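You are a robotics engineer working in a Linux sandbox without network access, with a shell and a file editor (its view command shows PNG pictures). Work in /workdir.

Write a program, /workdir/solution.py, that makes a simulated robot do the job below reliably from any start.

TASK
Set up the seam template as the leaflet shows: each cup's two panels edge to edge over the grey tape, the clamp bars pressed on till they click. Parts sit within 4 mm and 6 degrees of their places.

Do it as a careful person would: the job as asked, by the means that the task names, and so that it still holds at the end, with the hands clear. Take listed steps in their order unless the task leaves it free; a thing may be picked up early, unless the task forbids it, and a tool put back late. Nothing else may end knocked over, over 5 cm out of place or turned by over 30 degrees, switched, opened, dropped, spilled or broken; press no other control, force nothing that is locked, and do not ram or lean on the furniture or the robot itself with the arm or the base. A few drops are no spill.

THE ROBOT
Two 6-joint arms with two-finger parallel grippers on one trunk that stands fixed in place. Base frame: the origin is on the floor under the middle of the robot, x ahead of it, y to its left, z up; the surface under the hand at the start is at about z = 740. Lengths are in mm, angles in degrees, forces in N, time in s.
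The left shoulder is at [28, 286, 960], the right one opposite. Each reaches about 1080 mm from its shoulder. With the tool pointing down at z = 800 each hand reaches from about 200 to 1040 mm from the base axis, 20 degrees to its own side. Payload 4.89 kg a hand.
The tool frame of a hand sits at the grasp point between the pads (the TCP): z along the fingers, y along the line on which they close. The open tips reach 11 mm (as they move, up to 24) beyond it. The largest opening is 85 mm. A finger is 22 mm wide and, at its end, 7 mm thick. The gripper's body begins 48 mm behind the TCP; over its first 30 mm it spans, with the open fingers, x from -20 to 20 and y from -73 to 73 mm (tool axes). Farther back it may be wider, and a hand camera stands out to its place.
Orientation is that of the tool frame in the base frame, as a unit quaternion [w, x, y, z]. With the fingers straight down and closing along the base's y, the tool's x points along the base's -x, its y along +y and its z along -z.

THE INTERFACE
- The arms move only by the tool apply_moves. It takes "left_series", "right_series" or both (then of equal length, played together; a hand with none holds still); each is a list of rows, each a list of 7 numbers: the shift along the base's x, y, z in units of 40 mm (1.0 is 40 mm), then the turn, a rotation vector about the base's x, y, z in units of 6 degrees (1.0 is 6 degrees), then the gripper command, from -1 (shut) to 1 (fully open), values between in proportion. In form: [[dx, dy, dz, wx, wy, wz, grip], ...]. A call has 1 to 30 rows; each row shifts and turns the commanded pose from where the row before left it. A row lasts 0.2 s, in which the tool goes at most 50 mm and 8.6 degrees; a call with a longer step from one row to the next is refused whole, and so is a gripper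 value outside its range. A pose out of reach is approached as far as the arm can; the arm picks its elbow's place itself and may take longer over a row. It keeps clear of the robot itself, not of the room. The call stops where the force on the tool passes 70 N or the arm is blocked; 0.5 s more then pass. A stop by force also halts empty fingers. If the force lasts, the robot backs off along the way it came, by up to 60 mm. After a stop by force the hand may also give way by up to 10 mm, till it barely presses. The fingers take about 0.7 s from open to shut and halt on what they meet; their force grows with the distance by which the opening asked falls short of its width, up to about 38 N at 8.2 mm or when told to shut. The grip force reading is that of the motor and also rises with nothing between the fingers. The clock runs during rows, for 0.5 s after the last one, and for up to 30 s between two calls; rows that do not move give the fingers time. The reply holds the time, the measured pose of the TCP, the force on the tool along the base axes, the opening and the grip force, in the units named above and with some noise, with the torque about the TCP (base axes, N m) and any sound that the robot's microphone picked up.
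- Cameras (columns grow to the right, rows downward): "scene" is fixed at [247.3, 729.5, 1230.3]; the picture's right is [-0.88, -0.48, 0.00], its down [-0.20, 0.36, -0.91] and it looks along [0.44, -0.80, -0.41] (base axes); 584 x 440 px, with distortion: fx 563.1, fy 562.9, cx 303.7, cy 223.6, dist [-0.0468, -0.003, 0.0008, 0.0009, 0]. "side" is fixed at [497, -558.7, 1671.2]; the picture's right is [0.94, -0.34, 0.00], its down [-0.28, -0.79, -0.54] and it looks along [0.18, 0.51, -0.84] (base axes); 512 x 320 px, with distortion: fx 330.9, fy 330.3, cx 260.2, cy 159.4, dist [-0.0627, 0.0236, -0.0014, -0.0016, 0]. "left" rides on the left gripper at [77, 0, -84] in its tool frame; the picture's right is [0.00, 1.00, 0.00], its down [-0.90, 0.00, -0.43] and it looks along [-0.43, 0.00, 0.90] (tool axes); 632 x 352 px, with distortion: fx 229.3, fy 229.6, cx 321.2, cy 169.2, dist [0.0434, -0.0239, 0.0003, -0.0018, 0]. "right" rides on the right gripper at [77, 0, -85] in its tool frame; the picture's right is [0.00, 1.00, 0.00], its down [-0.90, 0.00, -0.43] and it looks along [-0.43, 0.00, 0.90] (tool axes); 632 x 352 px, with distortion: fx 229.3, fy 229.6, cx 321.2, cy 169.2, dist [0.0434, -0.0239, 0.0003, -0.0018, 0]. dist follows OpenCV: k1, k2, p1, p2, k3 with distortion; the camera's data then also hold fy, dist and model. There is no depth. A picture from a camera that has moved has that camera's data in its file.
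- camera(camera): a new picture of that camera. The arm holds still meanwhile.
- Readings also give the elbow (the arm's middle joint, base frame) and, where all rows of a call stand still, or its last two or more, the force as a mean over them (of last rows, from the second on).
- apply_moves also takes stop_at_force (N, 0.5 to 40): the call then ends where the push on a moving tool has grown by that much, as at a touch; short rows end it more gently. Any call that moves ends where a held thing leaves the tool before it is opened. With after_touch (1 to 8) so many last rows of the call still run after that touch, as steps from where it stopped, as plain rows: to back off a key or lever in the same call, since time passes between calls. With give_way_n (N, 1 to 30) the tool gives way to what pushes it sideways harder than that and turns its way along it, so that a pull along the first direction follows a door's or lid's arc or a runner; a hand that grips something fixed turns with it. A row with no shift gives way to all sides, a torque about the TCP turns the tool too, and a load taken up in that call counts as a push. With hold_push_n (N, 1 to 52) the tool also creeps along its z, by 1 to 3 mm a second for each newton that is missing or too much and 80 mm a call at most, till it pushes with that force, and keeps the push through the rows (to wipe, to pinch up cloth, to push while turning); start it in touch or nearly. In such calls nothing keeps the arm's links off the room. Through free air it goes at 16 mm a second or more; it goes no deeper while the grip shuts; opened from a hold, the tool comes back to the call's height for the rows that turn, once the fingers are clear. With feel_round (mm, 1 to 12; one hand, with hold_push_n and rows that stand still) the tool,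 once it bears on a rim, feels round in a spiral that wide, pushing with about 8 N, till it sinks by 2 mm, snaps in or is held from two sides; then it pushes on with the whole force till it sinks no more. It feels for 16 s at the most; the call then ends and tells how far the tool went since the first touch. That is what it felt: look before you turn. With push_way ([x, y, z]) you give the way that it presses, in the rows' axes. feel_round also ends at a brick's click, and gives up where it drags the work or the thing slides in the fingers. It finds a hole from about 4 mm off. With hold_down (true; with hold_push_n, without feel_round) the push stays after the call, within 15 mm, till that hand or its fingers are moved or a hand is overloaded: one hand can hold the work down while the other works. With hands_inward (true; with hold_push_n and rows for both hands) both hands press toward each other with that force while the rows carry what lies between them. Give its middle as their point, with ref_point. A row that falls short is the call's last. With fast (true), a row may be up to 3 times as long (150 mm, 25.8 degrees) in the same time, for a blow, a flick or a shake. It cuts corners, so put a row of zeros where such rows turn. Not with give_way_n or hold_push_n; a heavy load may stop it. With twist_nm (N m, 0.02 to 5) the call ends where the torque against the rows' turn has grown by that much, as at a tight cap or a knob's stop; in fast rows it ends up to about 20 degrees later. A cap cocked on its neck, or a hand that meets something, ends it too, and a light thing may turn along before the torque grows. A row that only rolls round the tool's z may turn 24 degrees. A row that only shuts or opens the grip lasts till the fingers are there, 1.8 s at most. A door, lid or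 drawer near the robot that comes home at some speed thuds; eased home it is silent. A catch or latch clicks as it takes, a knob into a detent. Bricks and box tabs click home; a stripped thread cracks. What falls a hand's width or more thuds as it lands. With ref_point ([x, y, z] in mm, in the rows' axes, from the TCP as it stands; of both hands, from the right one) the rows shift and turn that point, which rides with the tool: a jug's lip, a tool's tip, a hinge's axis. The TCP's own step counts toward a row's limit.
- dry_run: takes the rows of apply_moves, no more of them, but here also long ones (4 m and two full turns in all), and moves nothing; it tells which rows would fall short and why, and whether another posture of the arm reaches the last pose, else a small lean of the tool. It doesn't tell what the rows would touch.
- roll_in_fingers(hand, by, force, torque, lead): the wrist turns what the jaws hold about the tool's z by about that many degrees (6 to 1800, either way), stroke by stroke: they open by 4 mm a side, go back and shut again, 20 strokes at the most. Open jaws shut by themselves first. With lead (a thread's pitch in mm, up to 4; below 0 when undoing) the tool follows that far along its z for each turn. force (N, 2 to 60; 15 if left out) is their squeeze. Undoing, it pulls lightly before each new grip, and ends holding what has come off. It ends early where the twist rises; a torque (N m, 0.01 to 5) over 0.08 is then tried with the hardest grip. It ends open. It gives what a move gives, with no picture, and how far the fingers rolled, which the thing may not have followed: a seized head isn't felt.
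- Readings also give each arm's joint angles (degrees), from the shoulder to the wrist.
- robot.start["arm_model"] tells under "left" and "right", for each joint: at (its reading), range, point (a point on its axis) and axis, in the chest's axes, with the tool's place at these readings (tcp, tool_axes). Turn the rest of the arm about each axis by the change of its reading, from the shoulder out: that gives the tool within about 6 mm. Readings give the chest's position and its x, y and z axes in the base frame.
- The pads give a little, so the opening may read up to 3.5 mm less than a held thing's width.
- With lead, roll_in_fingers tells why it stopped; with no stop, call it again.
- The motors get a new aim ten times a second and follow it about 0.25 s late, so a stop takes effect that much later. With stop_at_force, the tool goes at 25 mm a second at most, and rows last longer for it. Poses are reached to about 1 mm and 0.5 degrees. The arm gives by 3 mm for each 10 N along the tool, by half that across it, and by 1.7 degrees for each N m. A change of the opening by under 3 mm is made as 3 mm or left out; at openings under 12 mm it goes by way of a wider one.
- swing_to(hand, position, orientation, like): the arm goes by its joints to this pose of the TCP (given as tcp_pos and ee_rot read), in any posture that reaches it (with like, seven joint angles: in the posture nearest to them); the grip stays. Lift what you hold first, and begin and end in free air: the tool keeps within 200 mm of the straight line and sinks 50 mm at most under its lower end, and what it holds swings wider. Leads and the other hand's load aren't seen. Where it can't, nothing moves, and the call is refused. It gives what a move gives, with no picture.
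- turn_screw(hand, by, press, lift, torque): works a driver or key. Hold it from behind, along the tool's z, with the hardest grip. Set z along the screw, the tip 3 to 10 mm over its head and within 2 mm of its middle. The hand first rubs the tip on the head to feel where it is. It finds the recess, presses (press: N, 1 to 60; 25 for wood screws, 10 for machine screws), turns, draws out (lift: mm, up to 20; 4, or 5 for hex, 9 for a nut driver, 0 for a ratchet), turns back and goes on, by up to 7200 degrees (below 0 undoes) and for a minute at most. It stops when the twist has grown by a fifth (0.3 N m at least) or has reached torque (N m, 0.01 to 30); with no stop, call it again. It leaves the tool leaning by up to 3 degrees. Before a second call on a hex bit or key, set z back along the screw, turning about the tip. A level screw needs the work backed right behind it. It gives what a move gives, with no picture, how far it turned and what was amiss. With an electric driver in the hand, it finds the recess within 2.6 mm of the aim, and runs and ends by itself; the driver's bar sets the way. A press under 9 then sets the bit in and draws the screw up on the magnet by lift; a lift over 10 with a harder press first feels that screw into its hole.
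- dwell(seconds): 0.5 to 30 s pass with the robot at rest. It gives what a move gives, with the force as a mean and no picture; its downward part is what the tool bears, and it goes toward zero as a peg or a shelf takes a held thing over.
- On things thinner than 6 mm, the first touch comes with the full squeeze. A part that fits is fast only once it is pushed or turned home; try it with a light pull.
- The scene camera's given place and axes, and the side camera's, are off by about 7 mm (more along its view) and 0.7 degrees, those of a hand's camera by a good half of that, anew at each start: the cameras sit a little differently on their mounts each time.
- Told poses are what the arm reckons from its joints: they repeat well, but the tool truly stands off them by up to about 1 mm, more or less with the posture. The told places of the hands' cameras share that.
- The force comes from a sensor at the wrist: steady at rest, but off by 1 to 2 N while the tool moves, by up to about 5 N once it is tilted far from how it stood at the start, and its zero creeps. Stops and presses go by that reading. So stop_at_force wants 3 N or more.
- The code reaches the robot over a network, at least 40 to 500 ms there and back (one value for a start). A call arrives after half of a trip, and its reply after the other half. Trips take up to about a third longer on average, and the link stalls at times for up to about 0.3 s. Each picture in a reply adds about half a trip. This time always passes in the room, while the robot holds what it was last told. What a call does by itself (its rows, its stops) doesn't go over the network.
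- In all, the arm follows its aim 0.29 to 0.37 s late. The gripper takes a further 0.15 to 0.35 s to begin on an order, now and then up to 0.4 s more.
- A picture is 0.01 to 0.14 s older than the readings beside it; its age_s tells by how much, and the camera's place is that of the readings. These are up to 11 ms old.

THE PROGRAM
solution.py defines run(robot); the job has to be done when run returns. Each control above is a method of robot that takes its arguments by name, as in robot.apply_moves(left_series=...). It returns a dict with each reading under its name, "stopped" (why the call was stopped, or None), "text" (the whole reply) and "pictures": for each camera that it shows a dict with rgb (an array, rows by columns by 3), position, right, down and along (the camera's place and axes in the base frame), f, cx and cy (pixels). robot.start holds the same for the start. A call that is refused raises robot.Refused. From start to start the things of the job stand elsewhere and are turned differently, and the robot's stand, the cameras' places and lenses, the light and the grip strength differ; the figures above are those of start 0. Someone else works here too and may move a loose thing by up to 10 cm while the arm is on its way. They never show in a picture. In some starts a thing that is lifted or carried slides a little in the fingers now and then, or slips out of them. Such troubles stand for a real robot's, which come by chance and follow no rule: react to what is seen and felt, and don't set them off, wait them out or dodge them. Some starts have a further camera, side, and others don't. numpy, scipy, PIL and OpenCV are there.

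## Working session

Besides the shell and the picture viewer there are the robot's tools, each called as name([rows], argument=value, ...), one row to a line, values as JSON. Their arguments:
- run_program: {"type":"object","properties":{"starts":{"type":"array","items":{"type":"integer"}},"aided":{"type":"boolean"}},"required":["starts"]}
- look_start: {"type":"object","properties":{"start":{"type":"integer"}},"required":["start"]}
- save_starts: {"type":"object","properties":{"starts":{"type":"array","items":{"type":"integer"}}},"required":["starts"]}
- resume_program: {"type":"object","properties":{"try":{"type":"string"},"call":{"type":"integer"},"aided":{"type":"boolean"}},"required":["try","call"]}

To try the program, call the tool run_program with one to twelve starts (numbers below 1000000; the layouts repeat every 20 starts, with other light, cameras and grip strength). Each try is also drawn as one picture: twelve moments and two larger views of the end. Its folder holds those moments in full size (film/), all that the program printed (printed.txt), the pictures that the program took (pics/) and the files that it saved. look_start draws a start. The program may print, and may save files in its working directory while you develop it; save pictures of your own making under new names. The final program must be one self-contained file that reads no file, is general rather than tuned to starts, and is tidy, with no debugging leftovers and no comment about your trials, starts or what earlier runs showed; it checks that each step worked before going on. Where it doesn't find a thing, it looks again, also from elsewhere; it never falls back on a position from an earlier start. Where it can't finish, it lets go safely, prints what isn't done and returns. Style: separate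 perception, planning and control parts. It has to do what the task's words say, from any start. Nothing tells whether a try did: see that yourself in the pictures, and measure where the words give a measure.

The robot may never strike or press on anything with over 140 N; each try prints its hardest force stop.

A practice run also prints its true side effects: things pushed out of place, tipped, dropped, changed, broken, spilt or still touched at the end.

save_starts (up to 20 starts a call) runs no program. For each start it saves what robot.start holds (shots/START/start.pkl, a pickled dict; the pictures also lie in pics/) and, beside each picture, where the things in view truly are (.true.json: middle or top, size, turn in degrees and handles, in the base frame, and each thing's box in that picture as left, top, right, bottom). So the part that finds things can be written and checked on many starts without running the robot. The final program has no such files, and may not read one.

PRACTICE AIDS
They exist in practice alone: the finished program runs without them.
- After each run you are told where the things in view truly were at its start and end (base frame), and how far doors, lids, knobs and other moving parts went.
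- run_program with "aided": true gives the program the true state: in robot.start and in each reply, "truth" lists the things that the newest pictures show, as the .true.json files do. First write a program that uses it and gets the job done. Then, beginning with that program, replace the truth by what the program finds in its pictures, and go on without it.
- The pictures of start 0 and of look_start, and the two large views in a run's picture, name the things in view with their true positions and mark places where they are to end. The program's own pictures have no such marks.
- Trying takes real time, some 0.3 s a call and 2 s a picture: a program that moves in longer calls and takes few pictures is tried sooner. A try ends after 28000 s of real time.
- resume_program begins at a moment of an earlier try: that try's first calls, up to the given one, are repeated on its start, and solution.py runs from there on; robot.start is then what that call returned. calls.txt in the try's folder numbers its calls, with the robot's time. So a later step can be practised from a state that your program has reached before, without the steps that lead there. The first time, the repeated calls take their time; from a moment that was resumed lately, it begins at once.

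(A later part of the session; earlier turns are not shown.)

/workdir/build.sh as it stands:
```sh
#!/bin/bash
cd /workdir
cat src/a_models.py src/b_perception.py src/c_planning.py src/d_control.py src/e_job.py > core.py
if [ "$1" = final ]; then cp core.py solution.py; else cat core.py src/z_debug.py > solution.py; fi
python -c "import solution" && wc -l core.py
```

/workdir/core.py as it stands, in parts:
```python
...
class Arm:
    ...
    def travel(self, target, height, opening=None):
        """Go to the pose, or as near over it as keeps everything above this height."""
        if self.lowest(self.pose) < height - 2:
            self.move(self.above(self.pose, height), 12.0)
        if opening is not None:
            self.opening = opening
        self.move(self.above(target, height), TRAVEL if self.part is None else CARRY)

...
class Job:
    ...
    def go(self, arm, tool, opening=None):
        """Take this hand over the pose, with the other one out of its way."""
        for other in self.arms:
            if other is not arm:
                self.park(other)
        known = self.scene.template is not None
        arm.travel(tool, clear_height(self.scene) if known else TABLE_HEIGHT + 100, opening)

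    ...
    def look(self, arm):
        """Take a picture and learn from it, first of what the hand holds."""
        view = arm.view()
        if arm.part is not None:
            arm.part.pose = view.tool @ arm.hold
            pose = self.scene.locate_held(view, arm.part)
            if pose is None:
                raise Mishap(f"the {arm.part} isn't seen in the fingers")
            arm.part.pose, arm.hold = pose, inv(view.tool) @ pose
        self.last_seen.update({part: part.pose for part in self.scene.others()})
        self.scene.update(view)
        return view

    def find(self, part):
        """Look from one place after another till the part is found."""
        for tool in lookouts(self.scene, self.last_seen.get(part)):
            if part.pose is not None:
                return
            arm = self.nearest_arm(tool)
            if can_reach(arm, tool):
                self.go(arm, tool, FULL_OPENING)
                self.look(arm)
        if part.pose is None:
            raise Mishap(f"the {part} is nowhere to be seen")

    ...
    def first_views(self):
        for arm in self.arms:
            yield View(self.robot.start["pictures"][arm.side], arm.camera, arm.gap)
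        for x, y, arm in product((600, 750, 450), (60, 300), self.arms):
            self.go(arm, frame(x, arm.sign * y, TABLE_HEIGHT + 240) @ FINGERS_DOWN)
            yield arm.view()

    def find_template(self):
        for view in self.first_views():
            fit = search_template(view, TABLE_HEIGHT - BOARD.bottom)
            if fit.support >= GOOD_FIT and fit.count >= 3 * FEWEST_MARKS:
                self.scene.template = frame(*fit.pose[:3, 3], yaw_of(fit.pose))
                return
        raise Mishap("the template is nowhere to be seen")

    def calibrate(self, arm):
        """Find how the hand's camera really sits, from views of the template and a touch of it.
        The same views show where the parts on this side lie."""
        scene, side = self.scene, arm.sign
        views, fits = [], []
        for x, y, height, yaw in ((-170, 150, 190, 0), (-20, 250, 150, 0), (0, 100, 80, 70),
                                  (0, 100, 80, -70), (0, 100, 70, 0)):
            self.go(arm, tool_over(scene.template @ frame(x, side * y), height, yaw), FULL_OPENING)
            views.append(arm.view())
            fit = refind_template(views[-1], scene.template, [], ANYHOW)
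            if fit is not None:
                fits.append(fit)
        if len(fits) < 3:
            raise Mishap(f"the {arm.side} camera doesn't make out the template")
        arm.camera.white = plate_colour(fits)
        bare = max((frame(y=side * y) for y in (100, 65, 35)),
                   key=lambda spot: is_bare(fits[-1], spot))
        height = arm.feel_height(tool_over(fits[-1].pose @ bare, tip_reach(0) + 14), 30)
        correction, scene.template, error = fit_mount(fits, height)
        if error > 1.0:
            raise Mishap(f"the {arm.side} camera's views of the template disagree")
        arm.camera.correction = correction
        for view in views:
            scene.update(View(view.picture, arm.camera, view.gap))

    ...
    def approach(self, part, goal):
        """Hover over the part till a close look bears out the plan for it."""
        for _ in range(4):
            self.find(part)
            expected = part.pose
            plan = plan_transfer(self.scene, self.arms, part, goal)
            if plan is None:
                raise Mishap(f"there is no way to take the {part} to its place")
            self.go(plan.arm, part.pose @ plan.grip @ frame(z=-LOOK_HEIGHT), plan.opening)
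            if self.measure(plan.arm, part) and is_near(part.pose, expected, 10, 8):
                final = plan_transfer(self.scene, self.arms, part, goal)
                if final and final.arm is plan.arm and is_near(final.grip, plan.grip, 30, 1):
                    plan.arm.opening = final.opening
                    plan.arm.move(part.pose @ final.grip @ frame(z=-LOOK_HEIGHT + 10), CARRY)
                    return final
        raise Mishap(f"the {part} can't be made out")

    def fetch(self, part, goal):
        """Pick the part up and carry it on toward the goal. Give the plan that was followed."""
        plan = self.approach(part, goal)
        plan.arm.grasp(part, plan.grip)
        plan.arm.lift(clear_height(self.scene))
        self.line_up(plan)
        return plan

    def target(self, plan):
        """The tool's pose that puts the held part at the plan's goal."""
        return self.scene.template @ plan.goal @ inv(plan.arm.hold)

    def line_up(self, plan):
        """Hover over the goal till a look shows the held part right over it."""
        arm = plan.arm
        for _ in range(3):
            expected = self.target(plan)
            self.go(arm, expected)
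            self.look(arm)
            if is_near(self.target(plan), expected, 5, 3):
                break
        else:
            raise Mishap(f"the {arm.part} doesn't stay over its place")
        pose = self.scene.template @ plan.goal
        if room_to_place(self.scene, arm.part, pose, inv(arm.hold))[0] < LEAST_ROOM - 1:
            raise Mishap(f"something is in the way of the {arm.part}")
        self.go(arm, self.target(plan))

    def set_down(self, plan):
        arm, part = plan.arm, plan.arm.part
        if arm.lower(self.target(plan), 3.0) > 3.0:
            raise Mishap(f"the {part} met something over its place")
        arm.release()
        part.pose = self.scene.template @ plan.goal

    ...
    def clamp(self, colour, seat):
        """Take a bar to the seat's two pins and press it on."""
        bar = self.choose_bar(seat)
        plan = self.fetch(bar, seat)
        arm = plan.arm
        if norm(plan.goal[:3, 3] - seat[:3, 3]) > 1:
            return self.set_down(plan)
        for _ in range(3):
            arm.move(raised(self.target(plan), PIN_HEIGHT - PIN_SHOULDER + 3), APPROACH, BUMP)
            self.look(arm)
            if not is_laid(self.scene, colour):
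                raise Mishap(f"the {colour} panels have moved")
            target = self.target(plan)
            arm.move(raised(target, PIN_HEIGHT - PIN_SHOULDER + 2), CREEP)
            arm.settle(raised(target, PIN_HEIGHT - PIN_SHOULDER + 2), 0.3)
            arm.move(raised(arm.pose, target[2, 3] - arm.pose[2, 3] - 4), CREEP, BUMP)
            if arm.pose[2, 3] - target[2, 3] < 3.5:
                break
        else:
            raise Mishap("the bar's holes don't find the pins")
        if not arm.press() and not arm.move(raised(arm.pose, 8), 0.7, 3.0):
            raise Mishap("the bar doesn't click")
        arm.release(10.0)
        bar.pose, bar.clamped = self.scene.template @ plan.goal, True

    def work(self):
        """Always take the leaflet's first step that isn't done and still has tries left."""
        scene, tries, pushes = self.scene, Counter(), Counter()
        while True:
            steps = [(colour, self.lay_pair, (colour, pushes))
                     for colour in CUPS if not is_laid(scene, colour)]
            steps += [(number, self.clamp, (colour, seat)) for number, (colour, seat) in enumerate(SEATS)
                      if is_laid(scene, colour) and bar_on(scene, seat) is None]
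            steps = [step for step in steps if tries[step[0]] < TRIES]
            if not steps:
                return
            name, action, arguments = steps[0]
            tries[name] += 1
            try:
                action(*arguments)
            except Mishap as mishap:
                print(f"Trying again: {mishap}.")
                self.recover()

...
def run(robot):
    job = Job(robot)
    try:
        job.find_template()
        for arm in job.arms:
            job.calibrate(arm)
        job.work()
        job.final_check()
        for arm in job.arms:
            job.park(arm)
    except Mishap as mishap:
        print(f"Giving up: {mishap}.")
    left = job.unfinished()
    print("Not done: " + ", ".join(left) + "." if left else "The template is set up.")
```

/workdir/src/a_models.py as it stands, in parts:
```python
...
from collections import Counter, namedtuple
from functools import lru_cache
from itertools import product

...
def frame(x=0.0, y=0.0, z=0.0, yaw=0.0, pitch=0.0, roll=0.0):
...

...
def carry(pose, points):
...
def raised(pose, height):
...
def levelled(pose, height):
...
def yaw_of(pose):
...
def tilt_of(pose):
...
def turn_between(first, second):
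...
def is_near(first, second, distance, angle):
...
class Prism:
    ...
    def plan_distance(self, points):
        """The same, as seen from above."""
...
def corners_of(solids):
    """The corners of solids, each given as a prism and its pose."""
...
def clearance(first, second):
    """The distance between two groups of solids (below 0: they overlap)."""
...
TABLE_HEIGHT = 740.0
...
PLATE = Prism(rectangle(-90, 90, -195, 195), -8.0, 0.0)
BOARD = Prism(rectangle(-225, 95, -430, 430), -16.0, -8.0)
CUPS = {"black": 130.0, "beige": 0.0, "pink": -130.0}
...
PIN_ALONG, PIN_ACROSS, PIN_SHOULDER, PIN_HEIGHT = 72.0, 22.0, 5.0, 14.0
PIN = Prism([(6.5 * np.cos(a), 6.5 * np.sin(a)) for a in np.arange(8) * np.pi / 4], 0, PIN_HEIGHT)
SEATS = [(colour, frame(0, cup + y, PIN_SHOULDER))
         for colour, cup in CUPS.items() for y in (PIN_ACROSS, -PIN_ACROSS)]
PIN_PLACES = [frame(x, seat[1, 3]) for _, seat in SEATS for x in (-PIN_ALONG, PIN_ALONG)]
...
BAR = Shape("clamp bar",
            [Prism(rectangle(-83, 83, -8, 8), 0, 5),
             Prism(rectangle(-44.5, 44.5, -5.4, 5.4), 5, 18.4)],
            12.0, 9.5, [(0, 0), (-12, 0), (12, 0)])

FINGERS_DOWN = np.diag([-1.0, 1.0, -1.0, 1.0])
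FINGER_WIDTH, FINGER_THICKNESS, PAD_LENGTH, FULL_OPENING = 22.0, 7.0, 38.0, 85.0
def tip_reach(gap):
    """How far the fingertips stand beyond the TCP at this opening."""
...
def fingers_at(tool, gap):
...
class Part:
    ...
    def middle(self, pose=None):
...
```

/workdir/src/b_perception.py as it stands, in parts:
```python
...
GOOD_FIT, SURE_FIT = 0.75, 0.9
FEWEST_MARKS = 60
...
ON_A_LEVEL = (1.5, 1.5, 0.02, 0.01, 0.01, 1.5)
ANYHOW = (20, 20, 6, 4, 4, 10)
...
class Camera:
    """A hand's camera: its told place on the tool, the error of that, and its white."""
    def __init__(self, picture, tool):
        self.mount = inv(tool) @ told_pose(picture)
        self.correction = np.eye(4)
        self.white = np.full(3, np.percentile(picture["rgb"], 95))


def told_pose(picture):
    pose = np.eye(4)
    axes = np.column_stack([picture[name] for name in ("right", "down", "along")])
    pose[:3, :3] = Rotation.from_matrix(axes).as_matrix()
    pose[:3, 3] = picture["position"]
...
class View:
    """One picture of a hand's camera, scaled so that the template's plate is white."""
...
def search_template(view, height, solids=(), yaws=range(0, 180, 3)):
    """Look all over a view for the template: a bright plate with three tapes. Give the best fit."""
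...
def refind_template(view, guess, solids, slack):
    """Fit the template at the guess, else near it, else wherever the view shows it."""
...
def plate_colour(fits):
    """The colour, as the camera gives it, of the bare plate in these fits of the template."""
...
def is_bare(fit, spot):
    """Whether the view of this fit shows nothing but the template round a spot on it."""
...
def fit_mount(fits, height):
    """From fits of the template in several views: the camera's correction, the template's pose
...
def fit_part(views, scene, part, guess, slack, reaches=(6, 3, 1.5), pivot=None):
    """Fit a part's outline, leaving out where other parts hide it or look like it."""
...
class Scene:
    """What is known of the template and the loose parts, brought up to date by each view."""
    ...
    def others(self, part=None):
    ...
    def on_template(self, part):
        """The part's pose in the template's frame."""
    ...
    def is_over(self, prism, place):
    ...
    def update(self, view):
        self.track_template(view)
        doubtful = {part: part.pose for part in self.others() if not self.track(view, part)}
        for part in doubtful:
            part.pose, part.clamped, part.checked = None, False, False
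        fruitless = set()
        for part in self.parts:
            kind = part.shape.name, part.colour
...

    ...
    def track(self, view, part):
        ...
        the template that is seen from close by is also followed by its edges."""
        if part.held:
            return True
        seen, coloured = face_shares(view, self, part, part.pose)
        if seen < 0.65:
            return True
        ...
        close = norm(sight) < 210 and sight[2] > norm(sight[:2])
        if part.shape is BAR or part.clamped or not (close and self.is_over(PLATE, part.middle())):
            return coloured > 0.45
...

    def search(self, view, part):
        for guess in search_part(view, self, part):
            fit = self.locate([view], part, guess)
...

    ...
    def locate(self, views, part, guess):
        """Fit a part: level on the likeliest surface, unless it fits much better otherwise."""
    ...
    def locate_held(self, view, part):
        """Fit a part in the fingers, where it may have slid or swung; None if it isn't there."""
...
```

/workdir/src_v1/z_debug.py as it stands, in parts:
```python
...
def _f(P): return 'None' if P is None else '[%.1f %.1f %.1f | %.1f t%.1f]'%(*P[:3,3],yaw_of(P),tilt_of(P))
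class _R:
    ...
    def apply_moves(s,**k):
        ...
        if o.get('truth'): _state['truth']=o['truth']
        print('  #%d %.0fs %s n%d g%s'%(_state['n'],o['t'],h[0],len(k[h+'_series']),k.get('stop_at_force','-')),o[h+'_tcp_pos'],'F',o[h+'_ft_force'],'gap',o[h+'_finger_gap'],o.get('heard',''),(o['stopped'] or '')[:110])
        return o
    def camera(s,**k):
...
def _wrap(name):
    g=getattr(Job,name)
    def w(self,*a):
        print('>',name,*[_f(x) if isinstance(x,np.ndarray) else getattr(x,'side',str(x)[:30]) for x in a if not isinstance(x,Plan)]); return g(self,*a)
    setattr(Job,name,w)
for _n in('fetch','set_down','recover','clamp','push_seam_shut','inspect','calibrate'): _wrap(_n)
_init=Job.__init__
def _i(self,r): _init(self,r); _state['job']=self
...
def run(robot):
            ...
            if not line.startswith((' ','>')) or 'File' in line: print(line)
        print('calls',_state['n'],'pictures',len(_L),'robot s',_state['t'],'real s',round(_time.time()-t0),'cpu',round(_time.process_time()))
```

```bash
cd /workdir && cat > src/c_planning.py <<'E'
# ======================================================================================
# Planning
# ======================================================================================

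# A grip is the tool's pose in the part's frame. Goals are poses in the template's frame.
Plan = namedtuple("Plan", "cost arm grip opening goal")
Room = namedtuple("Room", "size culprit")
Clearing = namedtuple("Clearing", "part goal dragged")

TOOL_LENGTH = 242.0
WRIST_REACH = (250.0, 905.0)
WRIST_TURN = 120.0
OPENING_MARGINS = (16.0, 10.0, 6.0)
RELEASE_MARGIN = 5.0
LEAST_ROOM = 0.5

# What the task allows, what counts as edge to edge, and the share of these that is aimed at.
ALLOWED_SHIFT, ALLOWED_TURN, ALLOWED_SEAM = 4.0, 6.0, 2.2
AIM = 0.7

# The wide panel is laid a little over the seam's line and the slim one a finger's width off.
# Pushed to its place, the slim one then takes the wide one along, which shuts the seam.
LEAD, STAND_OFF = 2.0, 14.0
PUSHER = frame(8, -40, 1.8, -4.8) @ frame(0, -FINGER_THICKNESS, tip_reach(0)) @ FINGERS_DOWN


def tool_over(place, height, yaw=0.0):
    """The tool pointing straight down at this height over a pose."""
    return frame(*place[:2, 3], place[2, 3] + height, yaw) @ FINGERS_DOWN


def heading_of(tool):
    return yaw_of(tool @ FINGERS_DOWN)


def reach_of(arm, tool):
    wrist = carry(tool, (0, 0, -TOOL_LENGTH))
    return norm(wrist[:2] - arm.base[:2])


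def can_reach(arm, tool):
    return (WRIST_REACH[0] <= reach_of(arm, tool) <= WRIST_REACH[1]
            and abs(heading_of(tool)) <= WRIST_TURN)


def clear_height(scene):
    """The height from which on things may be moved about."""
    tops = [part.corners()[:, 2].max() for part in scene.others() if not part.held]
    return max([scene.template[2, 3] + PIN_HEIGHT + 5] + tops) + 7


def lookouts(scene, near=None):
    """Poses of the tool from which to look for things: round the given pose, then all over."""
    poses = []
    if near is not None:
        spot = frame(*near[:2, 3], scene.template[2, 3])
        poses += [tool_over(spot, 130), tool_over(frame(x=-70) @ spot, 170)]
    for y, x in product((0, 220, -220, 420, -420), (-170, -20, -300)):
        poses.append(tool_over(scene.template @ frame(x, y), 170))
    return poses


# ---- Carrying -------------------------------------------------------------------------


def room_for(scene, solids, part):
    """How much room the solids have beside what stands higher than their lowest point, and the
    part that leaves them the least (None for the template). The given part doesn't count."""
    corners = corners_of(solids)
    low, high = corners.min(0), corners.max(0)
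    things = [(other, solid) for other in scene.others(part) for solid in other.solids()]
    things += [(None, (PIN, scene.template @ place)) for place in PIN_PLACES]
    things += [(None, (PLATE, scene.template))]
    rooms = [Room(20.0, None)]
    for owner, solid in things:
        box = corners_of([solid])
        nearby = (box.max(0) > low - 20).all() and (box.min(0) < high + 20).all()
        if nearby and box[:, 2].max() > low[2] + 1.5:
            rooms.append(Room(clearance(solids, [solid]), owner))
    return min(rooms, key=lambda room: room.size)


def grips_of(shape):
    """The grips on a shape, each with its rank."""
    height = shape.tip + tip_reach(shape.width)
    return [(frame(x, y, height, turn) @ FINGERS_DOWN, rank)
            for rank, (x, y) in enumerate(shape.grips) for turn in (0, 180)]


def room_to_pick(scene, part, tool):
    """The room that the fingers have round the part, and the widest opening that leaves some."""
    for margin in OPENING_MARGINS:
        opening = part.shape.width + margin
        room = room_for(scene, fingers_at(tool, opening)[:4], part)
        if room.size >= margin / 4:
            break
    return room._replace(size=min(room.size, margin / 2)), opening


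def room_to_place(scene, part, goal, grip):
    pose = scene.template @ goal
    solids = fingers_at(pose @ grip, part.shape.width + RELEASE_MARGIN)[:4]
    if part.shape is BAR:
        return min(room_for(scene, solids, part), room_for(scene, part.solids(pose)[1:], part),
                   key=lambda room: room.size)
    return room_for(scene, solids + part.solids(pose), part)


def bottleneck(scene, part, goal):
    """The least room met in picking the part and placing it at the goal, with the best grip."""
    return max((min(room_to_pick(scene, part, part.pose @ grip)[0],
                    room_to_place(scene, part, goal, grip), key=lambda room: room.size)
                for grip, _ in grips_of(part.shape)[::2]), key=lambda room: room.size)


def plan_direct(scene, arms, part, start, goal):
    """The best way for one hand to take the part from the start to the goal, or None."""
    goals = [goal, goal @ frame(yaw=180)] if part.shape is BAR else [goal]
    plans = []
    for (grip, rank), goal in product(grips_of(part.shape), goals):
        pick, place = start @ grip, scene.template @ goal @ grip
        able = [arm for arm in arms if can_reach(arm, pick) and can_reach(arm, place)]
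        if not able:
            continue
        room, opening = room_to_pick(scene, part, pick)
        if min(room.size, room_to_place(scene, part, goal, grip).size) < LEAST_ROOM:
            continue
        cost = (30 * rank - 40 * min(room.size, 5) + 0.3 * norm(pick[:3, 3] - place[:3, 3])
                + 0.3 * (abs(heading_of(pick)) + abs(heading_of(place))))
        plans += [Plan(cost + reach_of(arm, pick) + reach_of(arm, place), arm, grip, opening, goal)
                  for arm in able]
    return min(plans, key=lambda plan: plan.cost, default=None)


def free_spots(scene, part, near):
    """Goals where the part can be set down for a while, those next to the given one first."""
    spots = [frame(x, y, BOARD.top, yaw)
             for x in range(-205, -110, 15) for y in range(-140, 141, 35) for yaw in (90, -90)]
    if part.shape is not BAR:
        spots += [frame(0, y, 0, yaw) for y in range(-130, 131, 13) for yaw in (0, 90, -90)]
    spots.sort(key=lambda spot: norm(spot[:2, 3] - near[:2, 3]) + abs(yaw_of(spot)))
    for spot in spots:
        on_board = BOARD.plan_distance(part.corners(spot)).max() < -5
        if on_board and room_for(scene, part.solids(scene.template @ spot), part).size > 14:
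            yield spot


def plan_transfer(scene, arms, part, goal):
    """The next carry toward the goal: straight there, else to a spot from which that works."""
    plan = plan_direct(scene, arms, part, part.pose, goal)
    if plan is not None or bottleneck(scene, part, goal).size < LEAST_ROOM:
        return plan
    for spot in free_spots(scene, part, goal):
        plan = plan_direct(scene, arms, part, part.pose, spot)
        if plan and plan_direct(scene, arms, part, scene.template @ spot, goal):
            return plan
    return None


# ---- Clearing the way -----------------------------------------------------------------


def drag_goals(scene, panel):
    """Goals to which a panel can be slid over the surface under it, the nearest first."""
    on_plate = scene.is_over(PLATE, panel.middle())
    start = levelled(scene.on_template(panel), PLATE.top if on_plate else BOARD.top)

    def room_at(goal):
        return room_for(scene, panel.solids(scene.template @ goal), panel).size

    for distance, heading in product((STAND_OFF, 25, 40, 60), (-90, 90, 180, 0, -135, 135, -45, 45)):
        x, y, _ = carry(frame(yaw=heading), (distance, 0, 0))
        goal = frame(x, y) @ start
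        borne = (PLATE if on_plate else BOARD).plan_distance(panel.middle(goal)) < -15
        if borne and room_at(goal) > 1 and room_at(frame(x / 2, y / 2) @ start) > min(room_at(start), 0):
            yield goal


def plan_clearing(scene, arms, part, goal):
    """A drag of the part, or a drag or carry of what hems it in, that gets it past that."""
    culprit = bottleneck(scene, part, goal).culprit
    movable = [thing for thing in (part, culprit) if thing is not None and not thing.clamped]
    options = [Clearing(thing, spot, True) for thing in movable if thing.shape is not BAR
               for spot in drag_goals(scene, thing)]
    options.sort(key=lambda option: round(norm(
        option.goal[:2, 3] - scene.on_template(option.part)[:2, 3])))
    if culprit in movable:
        options += [Clearing(culprit, spot, False)
                    for spot in islice(free_spots(scene, culprit, scene.on_template(culprit)), 12)
                    if plan_direct(scene, arms, culprit, culprit.pose, spot)]
    partly = None
    for option in options:
        kept, option.part.pose = option.part.pose, scene.template @ option.goal
        room = bottleneck(scene, part, goal)
        option.part.pose = kept
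        if room.size >= LEAST_ROOM + 1:
            return option
        if partly is None and room.culprit not in (culprit, None):
            partly = option
    return partly


# ---- Judging the work -----------------------------------------------------------------


def offset_in_cup(scene, panel):
    """How a panel lies on its cup: along the seam, across it, turned; inf if not flat on it."""
    if panel.pose is not None:
        pose = frame(y=-CUPS[panel.colour]) @ scene.on_template(panel)
        if abs(pose[2, 3]) < 2.5 and tilt_of(pose) < 2.5:
            return np.r_[(panel.middle(pose) - panel.middle(np.eye(4)))[:2], yaw_of(pose)]
    return np.full(3, np.inf)


def lies_within(scene, panel, along, across, turn):
    x, y, yaw = offset_in_cup(scene, panel)
    return abs(x) <= along and across[0] <= y <= across[1] and abs(yaw) <= turn


def misplacement(scene, colour):
    """How far a cup's pair is from lying edge to edge in its place, as a share of what is
    allowed."""
    wide, slim = scene.pairs[colour]
    offsets = np.array([offset_in_cup(scene, wide), offset_in_cup(scene, slim)])
    if np.isinf(offsets).any():
        return np.inf
    seam = carry(inv(slim.pose) @ wide.pose, [(-58, 0, 0), (58, 0, 0)])[:, 1]
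    return max(norm(offsets[:, :2], axis=1).max() / ALLOWED_SHIFT,
               np.abs(offsets[:, 2]).max() / ALLOWED_TURN, abs(seam.mean()) / ALLOWED_SEAM)


def is_on_cup(scene, panel):
    cup = scene.template @ frame(y=CUPS[panel.colour])
    return panel.pose is not None and norm(panel.pose[:2, 3] - cup[:2, 3]) < 40


def bar_on(scene, seat):
    """The bar that is clamped on this seat, or None."""
    return next((bar for bar in scene.bars
                 if bar.clamped and norm(scene.on_template(bar)[:3, 3] - seat[:3, 3]) < 10), None)


E
cat > src/d_control.py <<'E'
# ======================================================================================
# Control
# ======================================================================================

# Paces are in mm a row.
TRAVEL, CARRY, RISE, APPROACH, SLIDE, CREEP = 45.0, 25.0, 12.0, 5.0, 1.5, 1.0
TOUCH, BUMP = 3.5, 6.0
PRESSES = (22.0, 32.0, 40.0)
ARM_STIFFNESS = 1.9
PANEL_SQUEEZE = 5.0
STILL = np.zeros(6)


class Mishap(Exception):
    """A step did not work out."""


def numbers_of(tool):
    upright = Rotation.from_matrix((tool @ FINGERS_DOWN)[:3, :3])
    return np.r_[tool[:3, 3], upright.as_euler("ZYX", degrees=True)]


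class Arm:
    """One arm with its gripper and camera. While it holds a part, `hold` is that part's pose in
    the tool's frame and `origin` the tool's pose where it took it."""

    def __init__(self, robot, side):
        self.robot, self.side = robot, side
        self.sign = 1 if side == "left" else -1
        start = robot.start
        self.base = np.add(start["chest position"], start["arm_model"][side]["point"][0])
        self.read(start)
        self.camera = Camera(start["pictures"][side], self.pose)
        self.opening = FULL_OPENING
        self.heard = ""
        self.part = self.hold = self.origin = self.held_gap = None

    def read(self, reply):
        w, x, y, z = reply[self.side + "_ee_rot"]
        self.pose = frame(*reply[self.side + "_tcp_pos"])
        self.pose[:3, :3] = Rotation.from_quat([x, y, z, w]).as_matrix()
        self.gap = reply[self.side + "_finger_gap"]
        self.push = reply[self.side + "_ft_force"][2]

    def view(self):
        picture = self.robot.camera(camera=self.side)["pictures"][self.side]
        return View(picture, self.camera, self.gap)

    def play(self, steps, **options):
        """Run steps (shift, rotation vector) and give the reason if they were stopped."""
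        grip = 2 * self.opening / FULL_OPENING - 1
        rows = [[float(value) for value in (*step[:3] / 40, *step[3:] / 6, grip)] for step in steps]
        for first in range(0, len(rows), 30):
            options[self.side + "_series"] = rows[first:first + 30]
            try:
                reply = self.robot.apply_moves(**options)
            except self.robot.Refused as refusal:
                raise Mishap(f"a move of the {self.side} arm was refused: {refusal}")
            self.read(reply)
            self.heard += str(reply.get("heard", ""))
            if self.part is not None:
                self.part.pose = self.pose @ self.hold
                if self.has_lost_part():
                    raise Mishap(f"the {self.part} has left the fingers")
            if reply["stopped"]:
                return reply["stopped"]
        return None

    def has_lost_part(self):
        return self.gap < self.held_gap - 3

    def move(self, target, pace, guard=None):
        """Go straight to the pose. With a guard, tell whether a touch ended the move."""
        start, end = numbers_of(self.pose), numbers_of(target)
        count = int(max(norm(end[:3] - start[:3]) / pace, norm(end[3:] - start[3:]) / 7)) + 1
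        shares = np.linspace(0, 1, count + 1)
        if pace > APPROACH:
            shares = np.r_[0, shares[1] / 3, shares[1:-1], 1 - shares[1] / 3, 1]
        poses = [frame(*(start + share * (end - start))) for share in shares]
        steps = [np.r_[b[:3, 3] - a[:3, 3], turn_between(a, b)] for a, b in zip(poses, poses[1:])]
        stop = self.play(steps + [STILL], **({"stop_at_force": guard} if guard else {}))
        if stop and not (guard and "force" in stop):
            raise Mishap(stop)
        return bool(stop)

    def settle(self, target, tolerance):
        """Correct what the arm's friction has left of the way to the pose."""
        for _ in range(2):
            if norm(self.pose[:2, 3] - target[:2, 3]) > tolerance:
                self.move(target, APPROACH)

    def set_opening(self, opening):
        self.opening = opening
        self.play([STILL] * 3)

    def lowest(self, tool):
        """The height of the lowest point of the fingers and what they hold, at this pose."""
        solids = fingers_at(tool, min(self.gap, self.opening))[:2]
        if self.part is not None:
            solids = solids + self.part.solids(tool @ self.hold)
        return corners_of(solids)[:, 2].min()

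    def above(self, tool, height):
        return raised(tool, max(0.0, height - self.lowest(tool)))

    def travel(self, target, height, opening=None):
        """Go to the pose, or as near over it as keeps everything above this height."""
        if self.lowest(self.pose) < height - 2:
            self.move(self.above(self.pose, height), RISE)
        if opening is not None:
            self.opening = opening
        self.move(self.above(target, height), TRAVEL if self.part is None else CARRY)

    def lower(self, target, beyond):
        """Come down along the tool to the pose, and at most so far beyond it, till something is
        touched. Tell how far short of the pose the tool has ended."""
        close = target @ frame(z=-4)
        if not self.move(close, APPROACH, BUMP):
            self.settle(close, 0.9)
            self.move(target @ frame(z=beyond), CREEP, TOUCH)
        return (inv(self.pose) @ target)[2, 3]

    def feel_height(self, tool, depth):
        """The height of what the shut fingers meet, going down from this pose."""
        self.opening = 0.0
        self.move(tool, TRAVEL)
        if not self.move(raised(tool, -depth), SLIDE, TOUCH):
            raise Mishap("the fingers met nothing")
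        height = self.pose[2, 3] - tip_reach(0)
        self.move(tool, RISE)
        return height

    def grasp(self, part, grip):
        """Come down from over the part and close on it."""
        tool, width = part.pose @ grip, part.shape.width
        if self.lower(tool, 0.0) > (5.0 if part.shape is BAR else 2.5):
            raise Mishap(f"the fingers met something on the way to the {part}")
        self.set_opening(0.0 if part.shape is BAR else width - PANEL_SQUEEZE)
        if abs(self.gap - width) > 2.5:
            raise Mishap(f"the fingers did not close on the {part}")
        self.part, self.origin, self.held_gap, part.held = part, self.pose, self.gap, True
        x, _, z = (inv(self.pose) @ tool)[:3, 3]
        self.hold = frame(x=x, z=z) @ inv(grip)

    def lift(self, height):
        if self.move(self.above(self.pose, height), APPROACH, BUMP):
            raise Mishap(f"the {self.part} is caught")

    def release(self, margin=RELEASE_MARGIN):
        if self.part is not None:
            self.part.held = self.part.checked = False
        self.part = self.hold = None
        self.set_opening(min(self.gap + margin, FULL_OPENING))

    def thread(self, seated):
        """Lower the held bar over the pins, feeling round for them if it lands on their tops.
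        Tell whether it has got down to where it needs pressing."""
        over = raised(seated, PIN_HEIGHT - PIN_SHOULDER + 2)
        if not self.move(over, APPROACH, BUMP):
            self.settle(over, 0.5)
            self.move(raised(self.pose, seated[2, 3] - self.pose[2, 3] - 4), CREEP, BUMP)
        if 3.5 < self.pose[2, 3] - seated[2, 3] < PIN_HEIGHT - PIN_SHOULDER + 3:
            self.play([STILL] * 2, hold_push_n=9, feel_round=3)
        return self.pose[2, 3] - seated[2, 3] <= 3.5

    def press(self):
        """Press the held bar down, harder each time, till it clicks. Tell whether it is fast."""
        for force in PRESSES:
            if any(sound in self.heard for sound in ("snap", "click")):
                return True
            if not self.move(raised(self.pose, -force / ARM_STIFFNESS - 6), SLIDE, force):
                self.ease_off()
        return (any(sound in self.heard for sound in ("snap", "click"))
                or self.move(raised(self.pose, 8), CREEP, 3.0))

    def ease_off(self):
        for _ in range(3):
            if self.push > TOUCH:
                self.play([np.array([0, 0, self.push / ARM_STIFFNESS / 4, 0, 0, 0])] * 4)

    def shove(self, start, end):
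        """Bring the shut fingers down at the start, slide them to the end and back off."""
        if self.lower(start, 0.0) > 1.0:
            raise Mishap("the fingers met something on the way down to push")
        blocked = self.move(end, SLIDE, BUMP)
        self.move(self.pose @ inv(end) @ start, APPROACH)
        if blocked:
            raise Mishap("the push was blocked")

    def drag(self, start, shift):
        """Set the shut fingers on a panel at the start and slide it along under a light push."""
        self.lower(start, 10.0)
        self.move(raised(self.pose, -2), CREEP)
        self.move(frame(*shift, -self.push / ARM_STIFFNESS) @ self.pose, SLIDE, 2 * BUMP)


E
cat > src/e_job.py <<'E'
# ======================================================================================
# The job
# ======================================================================================

PARKING = (520.0, 420.0, 960.0)
LOOK_HEIGHT = 45.0
TRIES = 12


class Job:
    def __init__(self, robot):
        self.robot = robot
        self.arms = [Arm(robot, "left"), Arm(robot, "right")]
        self.active = self.arms[0]
        self.scene = Scene()
        self.last_seen = {}
        self.tries, self.pushes = Counter(), Counter()

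    # ---- Getting about ----------------------------------------------------------------

    def park(self, arm):
        x, y, z = PARKING
        place = frame(x, arm.sign * y, z) @ FINGERS_DOWN
        if not is_near(arm.pose, place, 20, 5):
            arm.travel(place, min(arm.lowest(arm.pose) + 80, z - 60), FULL_OPENING)

    def go(self, arm, tool, opening=None):
        """Take this hand over the pose, with the other one out of its way."""
        for other in self.arms:
            if other is not arm:
                self.park(other)
        self.active = arm
        known = self.scene.template is not None
        arm.travel(tool, clear_height(self.scene) if known else TABLE_HEIGHT + 100, opening)

    def arm_for(self, *tools):
        """The arm for these poses: the one at work if it reaches them, else the nearest."""
        if all(can_reach(self.active, tool) for tool in tools):
            return self.active
        return min(self.arms, key=lambda arm: max(reach_of(arm, tool) for tool in tools))

    # ---- Looking ----------------------------------------------------------------------

    def look(self, arm):
        """Take a picture and learn from it, first of what the hand holds."""
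        view, part = arm.view(), arm.part
        if part is not None:
            part.pose = view.tool @ arm.hold
            pose = self.scene.locate_held(view, part)
            if pose is None:
                raise Mishap(f"the {part} isn't seen in the fingers")
            part.pose, arm.hold = pose, inv(view.tool) @ pose
            arm.camera.centre_on(part.shape, arm.hold)
        self.last_seen.update({part: part.pose for part in self.scene.others()})
        self.scene.update(view)
        return view

    def find(self, part):
        """Look from one place after another till the part is found."""
        for tool in lookouts(self.scene, self.last_seen.get(part)):
            if part.pose is not None:
                return
            arm = self.arm_for(tool)
            if can_reach(arm, tool):
                self.go(arm, tool, FULL_OPENING)
                self.look(arm)
        if part.pose is None:
            raise Mishap(f"the {part} is nowhere to be seen")

    def measure(self, arm, view, part):
        """Measure a part in the view from over it; from a second side if it doesn't lie level."""
        scene = self.scene
        fit = scene.locate([view], part, part.pose)
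        if fit.support < GOOD_FIT:
            part.pose = None
            if not scene.search(view, part):
                return
            fit = scene.locate([view], part, part.pose)
        if tilt_of(fit.pose) > 0.2:
            here = arm.pose
            arm.move(raised(here @ frame(y=-45 * arm.sign), 30), TRAVEL)
            both = scene.locate([view, arm.view()], part, fit.pose)
            fit = both if both.support >= GOOD_FIT - 0.1 else fit
            arm.move(here, TRAVEL)
        part.pose, part.checked = fit.pose, True

    def examine(self, part, arm=None, grip=None, opening=FULL_OPENING):
        """Hover over the part, as for the grip, and measure it."""
        if grip is None:
            grip = min((grip for grip, rank in grips_of(part.shape) if rank == 0),
                       key=lambda grip: abs(heading_of(part.pose @ grip)))
        tool = part.pose @ grip @ frame(z=-LOOK_HEIGHT)
        arm = arm or self.arm_for(tool)
        part.checked = False
        self.go(arm, tool, opening)
        view = self.look(arm)
        if part.pose is not None:
            self.measure(arm, view, part)

    def inspect(self, colour):
        """Look straight down on a cup and measure the panels that lie loose on it."""
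        scene = self.scene
        tool = tool_over(scene.template @ frame(y=CUPS[colour]), 65, yaw_of(scene.template))
        arm = self.arm_for(tool)
        self.go(arm, tool, FULL_OPENING)
        view = self.look(arm)
        for panel in scene.pairs[colour]:
            if is_on_cup(scene, panel) and not panel.clamped:
                self.measure(arm, view, panel)
        return view

    # ---- Getting ready ----------------------------------------------------------------

    def first_views(self):
        for arm in self.arms:
            yield View(self.robot.start["pictures"][arm.side], arm.camera, arm.gap)
        for x, y, arm in product((600, 750, 450), (60, 300), self.arms):
            self.go(arm, frame(x, arm.sign * y, TABLE_HEIGHT + 240) @ FINGERS_DOWN)
            yield arm.view()

    def find_template(self):
        for view in self.first_views():
            fit = search_template(view, TABLE_HEIGHT - BOARD.bottom)
            if fit.support >= GOOD_FIT and fit.count >= 3 * FEWEST_MARKS:
                self.scene.template = levelled(fit.pose, fit.pose[2, 3])
                return
        raise Mishap("the template is nowhere to be seen")

    def calibrate(self, arm):
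        """Find how the hand's camera really sits, from views of the template and a touch of it.
        The same views show where the parts on this side lie."""
        scene, side = self.scene, arm.sign
        views, fits = [], []
        for x, y, height, yaw in ((-170, 150, 190, 0), (-20, 250, 150, 0), (0, 100, 80, 70),
                                  (0, 100, 80, -70), (0, 100, 70, 0)):
            self.go(arm, tool_over(scene.template @ frame(x, side * y), height, yaw), FULL_OPENING)
            views.append(arm.view())
            fit = refind_template(views[-1], scene.template, [], ANYHOW)
            if fit is not None:
                fits.append(fit)
        if len(fits) < 3:
            raise Mishap(f"the {arm.side} camera doesn't make out the template")
        arm.camera.white = plate_colour(fits)
        bare = max((frame(y=side * y) for y in (100, 65, 35)),
                   key=lambda spot: is_bare(fits[-1], spot))
        height = arm.feel_height(tool_over(fits[-1].pose @ bare, tip_reach(0) + 14), 30)
        correction, scene.template, error = fit_mount(fits, height)
        if error > 1.0:
            raise Mishap(f"the {arm.side} camera's views of the template disagree")
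        arm.camera.correction = correction
        for view in views:
            scene.update(View(view.picture, arm.camera, view.gap))

    def get_ready(self):
        """Find the template and calibrate both cameras, starting afresh after a mishap."""
        waiting = list(self.arms)
        for tries_left in (2, 1, 0):
            try:
                self.find_template()
                while waiting:
                    self.calibrate(waiting[0])
                    waiting.pop(0)
                return
            except Mishap as mishap:
                if not tries_left:
                    raise
                print(f"Trying again: {mishap}.")
                self.fresh_start = True

    # ---- Moving parts -----------------------------------------------------------------

    def approach(self, part, goal, may_clear):
        """Hover over the part till a close look bears out the plan for it."""
        for _ in range(6):
            self.find(part)
            expected = part.pose
            plan = plan_transfer(self.scene, self.arms, part, goal)
            if plan is None:
                self.clear_way(part, goal, may_clear)
                continue
            self.examine(part, plan.arm, plan.grip, plan.opening)
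            if part.checked and is_near(part.pose, expected, 10, 8):
                final = plan_transfer(self.scene, self.arms, part, goal)
                if final and final.arm is plan.arm and is_near(final.grip, plan.grip, 30, 1):
                    plan.arm.opening = final.opening
                    plan.arm.move(part.pose @ final.grip @ frame(z=10 - LOOK_HEIGHT), CARRY)
                    return final
        raise Mishap(f"the {part} can't be got at")

    def clear_way(self, part, goal, may_clear):
        """Look closely at what seems to hem the part in; if it does, drag or carry it aside."""
        scene = self.scene
        for thing in (part, bottleneck(scene, part, goal).culprit):
            if thing is not None and not thing.checked and not thing.clamped:
                return self.examine(thing)
        clearing = plan_clearing(scene, self.arms, part, goal) if may_clear else None
        if clearing is None:
            part.checked = False
            raise Mishap(f"there is no way to take the {part} to its place")
        if clearing.dragged:
            self.drag(clearing.part, clearing.goal)
        else:
            self.set_down(self.fetch(clearing.part, clearing.goal, may_clear=False))

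    def drag(self, panel, goal):
        end = self.scene.template @ goal
        shift = (panel.middle(end) - panel.middle())[:2]
        start = tool_over(frame(*panel.middle()), tip_reach(0) + 2.5)
        arm = self.arm_for(start, frame(*shift) @ start)
        self.go(arm, start, 0.0)
        arm.drag(start, shift)
        panel.pose = end
        self.examine(panel)

    def fetch(self, part, goal, may_clear=True):
        """Pick the part up and carry it on toward the goal. Give the plan that was followed."""
        plan = self.approach(part, goal, may_clear)
        plan.arm.grasp(part, plan.grip)
        plan.arm.lift(clear_height(self.scene))
        self.line_up(plan)
        return plan

    def target(self, plan):
        """The tool's pose that puts the held part at the plan's goal."""
        return self.scene.template @ plan.goal @ inv(plan.arm.hold)

    def line_up(self, plan):
        """Hover over the goal till a look shows the held part right over it."""
        arm = plan.arm
        for _ in range(3):
            expected = self.target(plan)
            self.go(arm, expected)
            self.look(arm)
            if is_near(self.target(plan), expected, 6, 5):
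                break
        else:
            raise Mishap(f"the {arm.part} doesn't stay over its place")
        if room_to_place(self.scene, arm.part, plan.goal, inv(arm.hold)).size < LEAST_ROOM - 2:
            raise Mishap(f"something is in the way of the {arm.part}")
        self.go(arm, self.target(plan))

    def set_down(self, plan):
        arm, part = plan.arm, plan.arm.part
        if arm.lower(self.target(plan), 3.0) > 4.0:
            raise Mishap(f"the {part} met something over its place")
        arm.release()
        part.pose = self.scene.template @ plan.goal

    def let_go(self, arm):
        """Put back what the hand still holds, and open it."""
        part = arm.part
        arm.ease_off()
        if part is not None and not arm.has_lost_part():
            try:
                arm.lift(clear_height(self.scene))
                self.go(arm, arm.origin)
                arm.lower(arm.origin, 10.0)
            except Mishap as mishap:
                print(f"While putting it back: {mishap}.")
        if part is not None and arm.has_lost_part():
            self.last_seen[part], part.pose = part.pose, None
        arm.release()

    def recover(self):
        """After a mishap: let go, get clear and look at what has happened."""
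        arm = self.active
        self.let_go(arm)
        place = frame(*arm.pose[:2, 3], self.scene.template[2, 3])
        self.go(arm, tool_over(place, 110, heading_of(arm.pose)), FULL_OPENING)
        self.look(arm)

    # ---- The steps of the leaflet -----------------------------------------------------

    def push_seam_shut(self, colour):
        """Push the slim panel against the wide one, and both to their place."""
        scene = self.scene
        wide, slim = scene.pairs[colour]
        across = max(0.0, offset_in_cup(scene, wide)[1] + 1.0) + 0.6 * self.pushes[colour]
        joined = scene.template @ frame(y=CUPS[colour] + across)
        start, end = slim.pose @ frame(y=-5) @ PUSHER, joined @ PUSHER
        arm = self.arm_for(start, end)
        self.pushes[colour] += 1
        wide.checked = slim.checked = False
        self.go(arm, start, 0.0)
        arm.shove(start, end)
        wide.pose = slim.pose = joined

    def lay_pair(self, colour):
        """Take the next step toward this cup's pair lying edge to edge, and see how it went."""
        scene, cup = self.scene, frame(y=CUPS[colour])
        wide, slim = pair = scene.pairs[colour]
        if any(is_on_cup(scene, panel) and not panel.checked for panel in pair):
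            return self.inspect(colour)
        if not (wide.clamped or lies_within(scene, wide, 2.2, (-LEAD - 2, 1.5), 3.0)):
            self.set_down(self.fetch(wide, cup @ frame(y=-LEAD)))
        elif not (slim.clamped or lies_within(scene, slim, 2.2, (-STAND_OFF - 8, 2.0), 7.0)):
            self.set_down(self.fetch(slim, cup @ frame(y=-STAND_OFF)))
        else:
            self.push_seam_shut(colour)
        if any(is_on_cup(scene, panel) and not panel.checked for panel in pair):
            self.inspect(colour)

    def choose_bar(self, seat):
        loose = [bar for bar in self.scene.bars if not bar.clamped]
        if all(bar.pose is None for bar in loose):
            self.find(loose[0])
        plans = {bar: plan_direct(self.scene, self.arms, bar, bar.pose, seat)
                 for bar in loose if bar.pose is not None}
        return min(plans, key=lambda bar: plans[bar].cost if plans[bar] else np.inf)

    def clamp(self, colour, seat):
        """Take a bar to the seat's two pins and press it on."""
        bar = self.choose_bar(seat)
        plan = self.fetch(bar, seat)
        arm = plan.arm
        if norm(plan.goal[:3, 3] - seat[:3, 3]) > 1:
            return self.set_down(plan)
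        arm.heard = ""
        for tries_left in (2, 1, 0):
            if misplacement(self.scene, colour) > 1:
                raise Mishap(f"the {colour} panels have moved")
            if arm.thread(self.target(plan)):
                break
            if not tries_left:
                raise Mishap("the bar's holes don't find the pins")
            self.line_up(plan)
        if not arm.press():
            raise Mishap("the bar doesn't click")
        arm.release(10.0)
        bar.pose, bar.clamped = self.scene.template @ plan.goal, True
        self.scene.pairs[colour][0 if seat[1, 3] > CUPS[colour] else 1].clamped = True

    def next_step(self):
        """The leaflet's first step that isn't done and still has tries left, or None."""
        scene = self.scene
        steps = [(colour, partial(self.lay_pair, colour))
                 for colour, pair in scene.pairs.items()
                 if misplacement(scene, colour) > (1 if pair[0].clamped else AIM)]
        steps += [(number, partial(self.clamp, colour, seat))
                  for number, (colour, seat) in enumerate(SEATS)
                  if misplacement(scene, colour) <= 1 and bar_on(scene, seat) is None]
        for name, step in steps:
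            if self.tries[name] < TRIES:
                self.tries[name] += 1
                return step
        return None

    def work(self):
        for step in iter(self.next_step, None):
            try:
                step()
            except Mishap as mishap:
                print(f"Trying again: {mishap}.")
                self.recover()

    def review(self):
        """See that each cup's bars are still on their pins."""
        scene = self.scene
        for colour in reversed(CUPS):
            view = self.inspect(colour)
            for bar in (bar_on(scene, seat) for cup, seat in SEATS if cup == colour):
                if bar is not None and not scene.bears_out(view, bar):
                    bar.pose, bar.clamped = None, False

    def withdraw(self):
        for arm in sorted(self.arms, key=lambda arm: arm is not self.active):
            if arm.part is not None:
                self.let_go(arm)
            self.park(arm)

    def unfinished(self):
        scene = self.scene
        if scene.template is None:
            return ["everything"]
        return ([f"laying the {cup} panels" for cup in CUPS if misplacement(scene, cup) > 1]
                + [f"a bar on the {cup} cup" for cup, seat in SEATS if not bar_on(scene, seat)])


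def run(robot):
    job = Job(robot)
    for stages in ((job.get_ready, job.work, job.review, job.work), (job.withdraw,)):
        try:
            for stage in stages:
                stage()
        except Mishap as mishap:
            print(f"Giving up: {mishap}.")
    left = job.unfinished()
    print("Not done: " + ", ".join(left) + "." if left else "The template is set up.")
E
python - <<'E'
def sub(path, old, new):
    s=open(path).read()
    assert s.count(old)==1, (path, s.count(old), old[:60])
    open(path,'w').write(s.replace(old,new))
A='src/a_models.py'; B='src/b_perception.py'; J='src/e_job.py'; Z='src/z_debug.py'
sub(A,"from functools import lru_cache\nfrom itertools import product","from functools import lru_cache, partial\nfrom itertools import islice, product")
sub(B,'''        self.white = np.full(3, np.percentile(picture["rgb"], 95))
''','''        self.white = np.full(3, np.percentile(picture["rgb"], 95))

    def centre_on(self, shape, hold):
        """A held part lies midway between the pads; what it seems to be off is the camera's."""
        aside = carry(hold, (*shape.grips[0], shape.tip + 3))[1]
        self.correction = frame(x=-0.6 * np.clip(aside, -1.5, 1.5)) @ self.correction
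''')
sub(B,'''        if part.held:
            return True
        seen, coloured''','''        if part.held or part.clamped:
            return True
        seen, coloured''')
sub(B,"if part.shape is BAR or part.clamped or not (close","if part.shape is BAR or not (close")
sub(B,"part.pose, part.clamped, part.checked = None, False, False","part.pose, part.checked = None, False")
sub(B,'''    def search(self, view, part):
''','''    def bears_out(self, view, part):
        """Whether the view shows the part where it is taken to be."""
        fit = fit_part([view], self, part, part.pose, ON_A_LEVEL)
        return fit.support >= 0.5 and is_near(fit.pose, part.pose, ALLOWED_SHIFT, ALLOWED_TURN)

    def search(self, view, part):
''')
sub('src/c_planning.py','''# What the task allows, what counts as edge to edge, and the share of these that is aimed at.
ALLOWED_SHIFT, ALLOWED_TURN, ALLOWED_SEAM = 4.0, 6.0, 2.2
AIM = 0.7

''','')
sub(A,'''FINGERS_DOWN = np.diag''','''# What the task allows, what counts as edge to edge, and the share of these that is aimed at.
ALLOWED_SHIFT, ALLOWED_TURN, ALLOWED_SEAM = 4.0, 6.0, 2.2
AIM = 0.7

FINGERS_DOWN = np.diag''')
sub(J,'''                self.fresh_start = True
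''','')
sub(J,'''        for arm in self.arms:
            yield View(self.robot.start["pictures"][arm.side], arm.camera, arm.gap)
''','''        if self.scene.template is None:
            for arm in self.arms:
                yield View(self.robot.start["pictures"][arm.side], arm.camera, arm.gap)
''')
sub(Z,"'inspect','calibrate')","'inspect','calibrate','clear_way','drag','examine','review','find')")
sub(Z,"def w(self,*a):","def w(self,*a,**k):")
sub(Z,"print('>',name,*[_f(x) if isinstance(x,np.ndarray) else getattr(x,'side',str(x)[:30]) for x in a if not isinstance(x,Plan)]); return g(self,*a)",
"""if name!='find' or a[0].pose is None: print('>',name,*[_f(x) if isinstance(x,np.ndarray) else getattr(x,'side',str(x)[:30]) for x in a if not isinstance(x,Plan)][:2])
        return g(self,*a,**k)""")
sub(Z,"(o['stopped'] or '')[:110])","(o['stopped'] or '')[:60 if 'changed by as much' in (o['stopped'] or '') else 400],o['text'] if 'feel_round' in k else '')")
E
./build.sh
```

```text
1639 core.py
```

```bash
cd /workdir && python - <<'E'
def sub(path, old, new):
    s=open(path).read()
    assert s.count(old)==1, (path, s.count(old), old[:60])
    open(path,'w').write(s.replace(old,new))
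J='src/e_job.py'; C='src/c_planning.py'; Z='src/z_debug.py'
sub(C,"LEAD, STAND_OFF = 2.0, 14.0","LEAD, STAND_OFF = 2.0, 15.0")
sub(C,'''def is_on_cup(scene, panel):
    cup = scene.template @ frame(y=CUPS[panel.colour])
    return panel.pose is not None and norm(panel.pose[:2, 3] - cup[:2, 3]) < 40
''','''def loose_on_cup(scene, colour):
    """The panels of this colour that lie about their cup with no bar on them."""
    cup = scene.template @ frame(y=CUPS[colour])
    return [panel for panel in scene.pairs[colour] if panel.pose is not None and not panel.clamped
            and norm(panel.pose[:2, 3] - cup[:2, 3]) < 40]
''')
sub(J,'''        for panel in scene.pairs[colour]:
            if is_on_cup(scene, panel) and not panel.clamped:
                self.measure(arm, view, panel)
''','''        for panel in loose_on_cup(scene, colour):
            self.measure(arm, view, panel)
''')
sub(J,'''        wide, slim = pair = scene.pairs[colour]
        if any(is_on_cup(scene, panel) and not panel.checked for panel in pair):
            return self.inspect(colour)
        if not (wide.clamped or lies_within(scene, wide, 2.2, (-LEAD - 2, 1.5), 3.0)):
''','''        wide, slim = scene.pairs[colour]
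        if not all(panel.checked for panel in loose_on_cup(scene, colour)):
            return self.inspect(colour)
        if not (wide.clamped or lies_within(scene, wide, 2.2, (-LEAD - 1.8, 1.5), 3.0)):
''')
sub(J,'''        if any(is_on_cup(scene, panel) and not panel.checked for panel in pair):
            self.inspect(colour)
''','''        if not all(panel.checked for panel in loose_on_cup(scene, colour)):
            self.inspect(colour)
''')
sub(J,'''        wide.pose = slim.pose = joined
''','''        for panel in loose_on_cup(scene, colour):
            panel.pose = joined
''')
s=open(Z).read()
s=s.replace("_init=Job.__init__","""TEST=[(0,0),(1.5,1.0),(0,0),(-0.5,-1.8),(0,0),(0,0)]
_th=Arm.thread
def _t(self,seated):
    o=TEST.pop(0) if TEST else (0,0); print('> thread',o,_f(seated)); return _th(self,frame(*o)@seated)
Arm.thread=_t
_init=Job.__init__""")
open(Z,'w').write(s)
E
./build.sh
```

```text
1641 core.py
```

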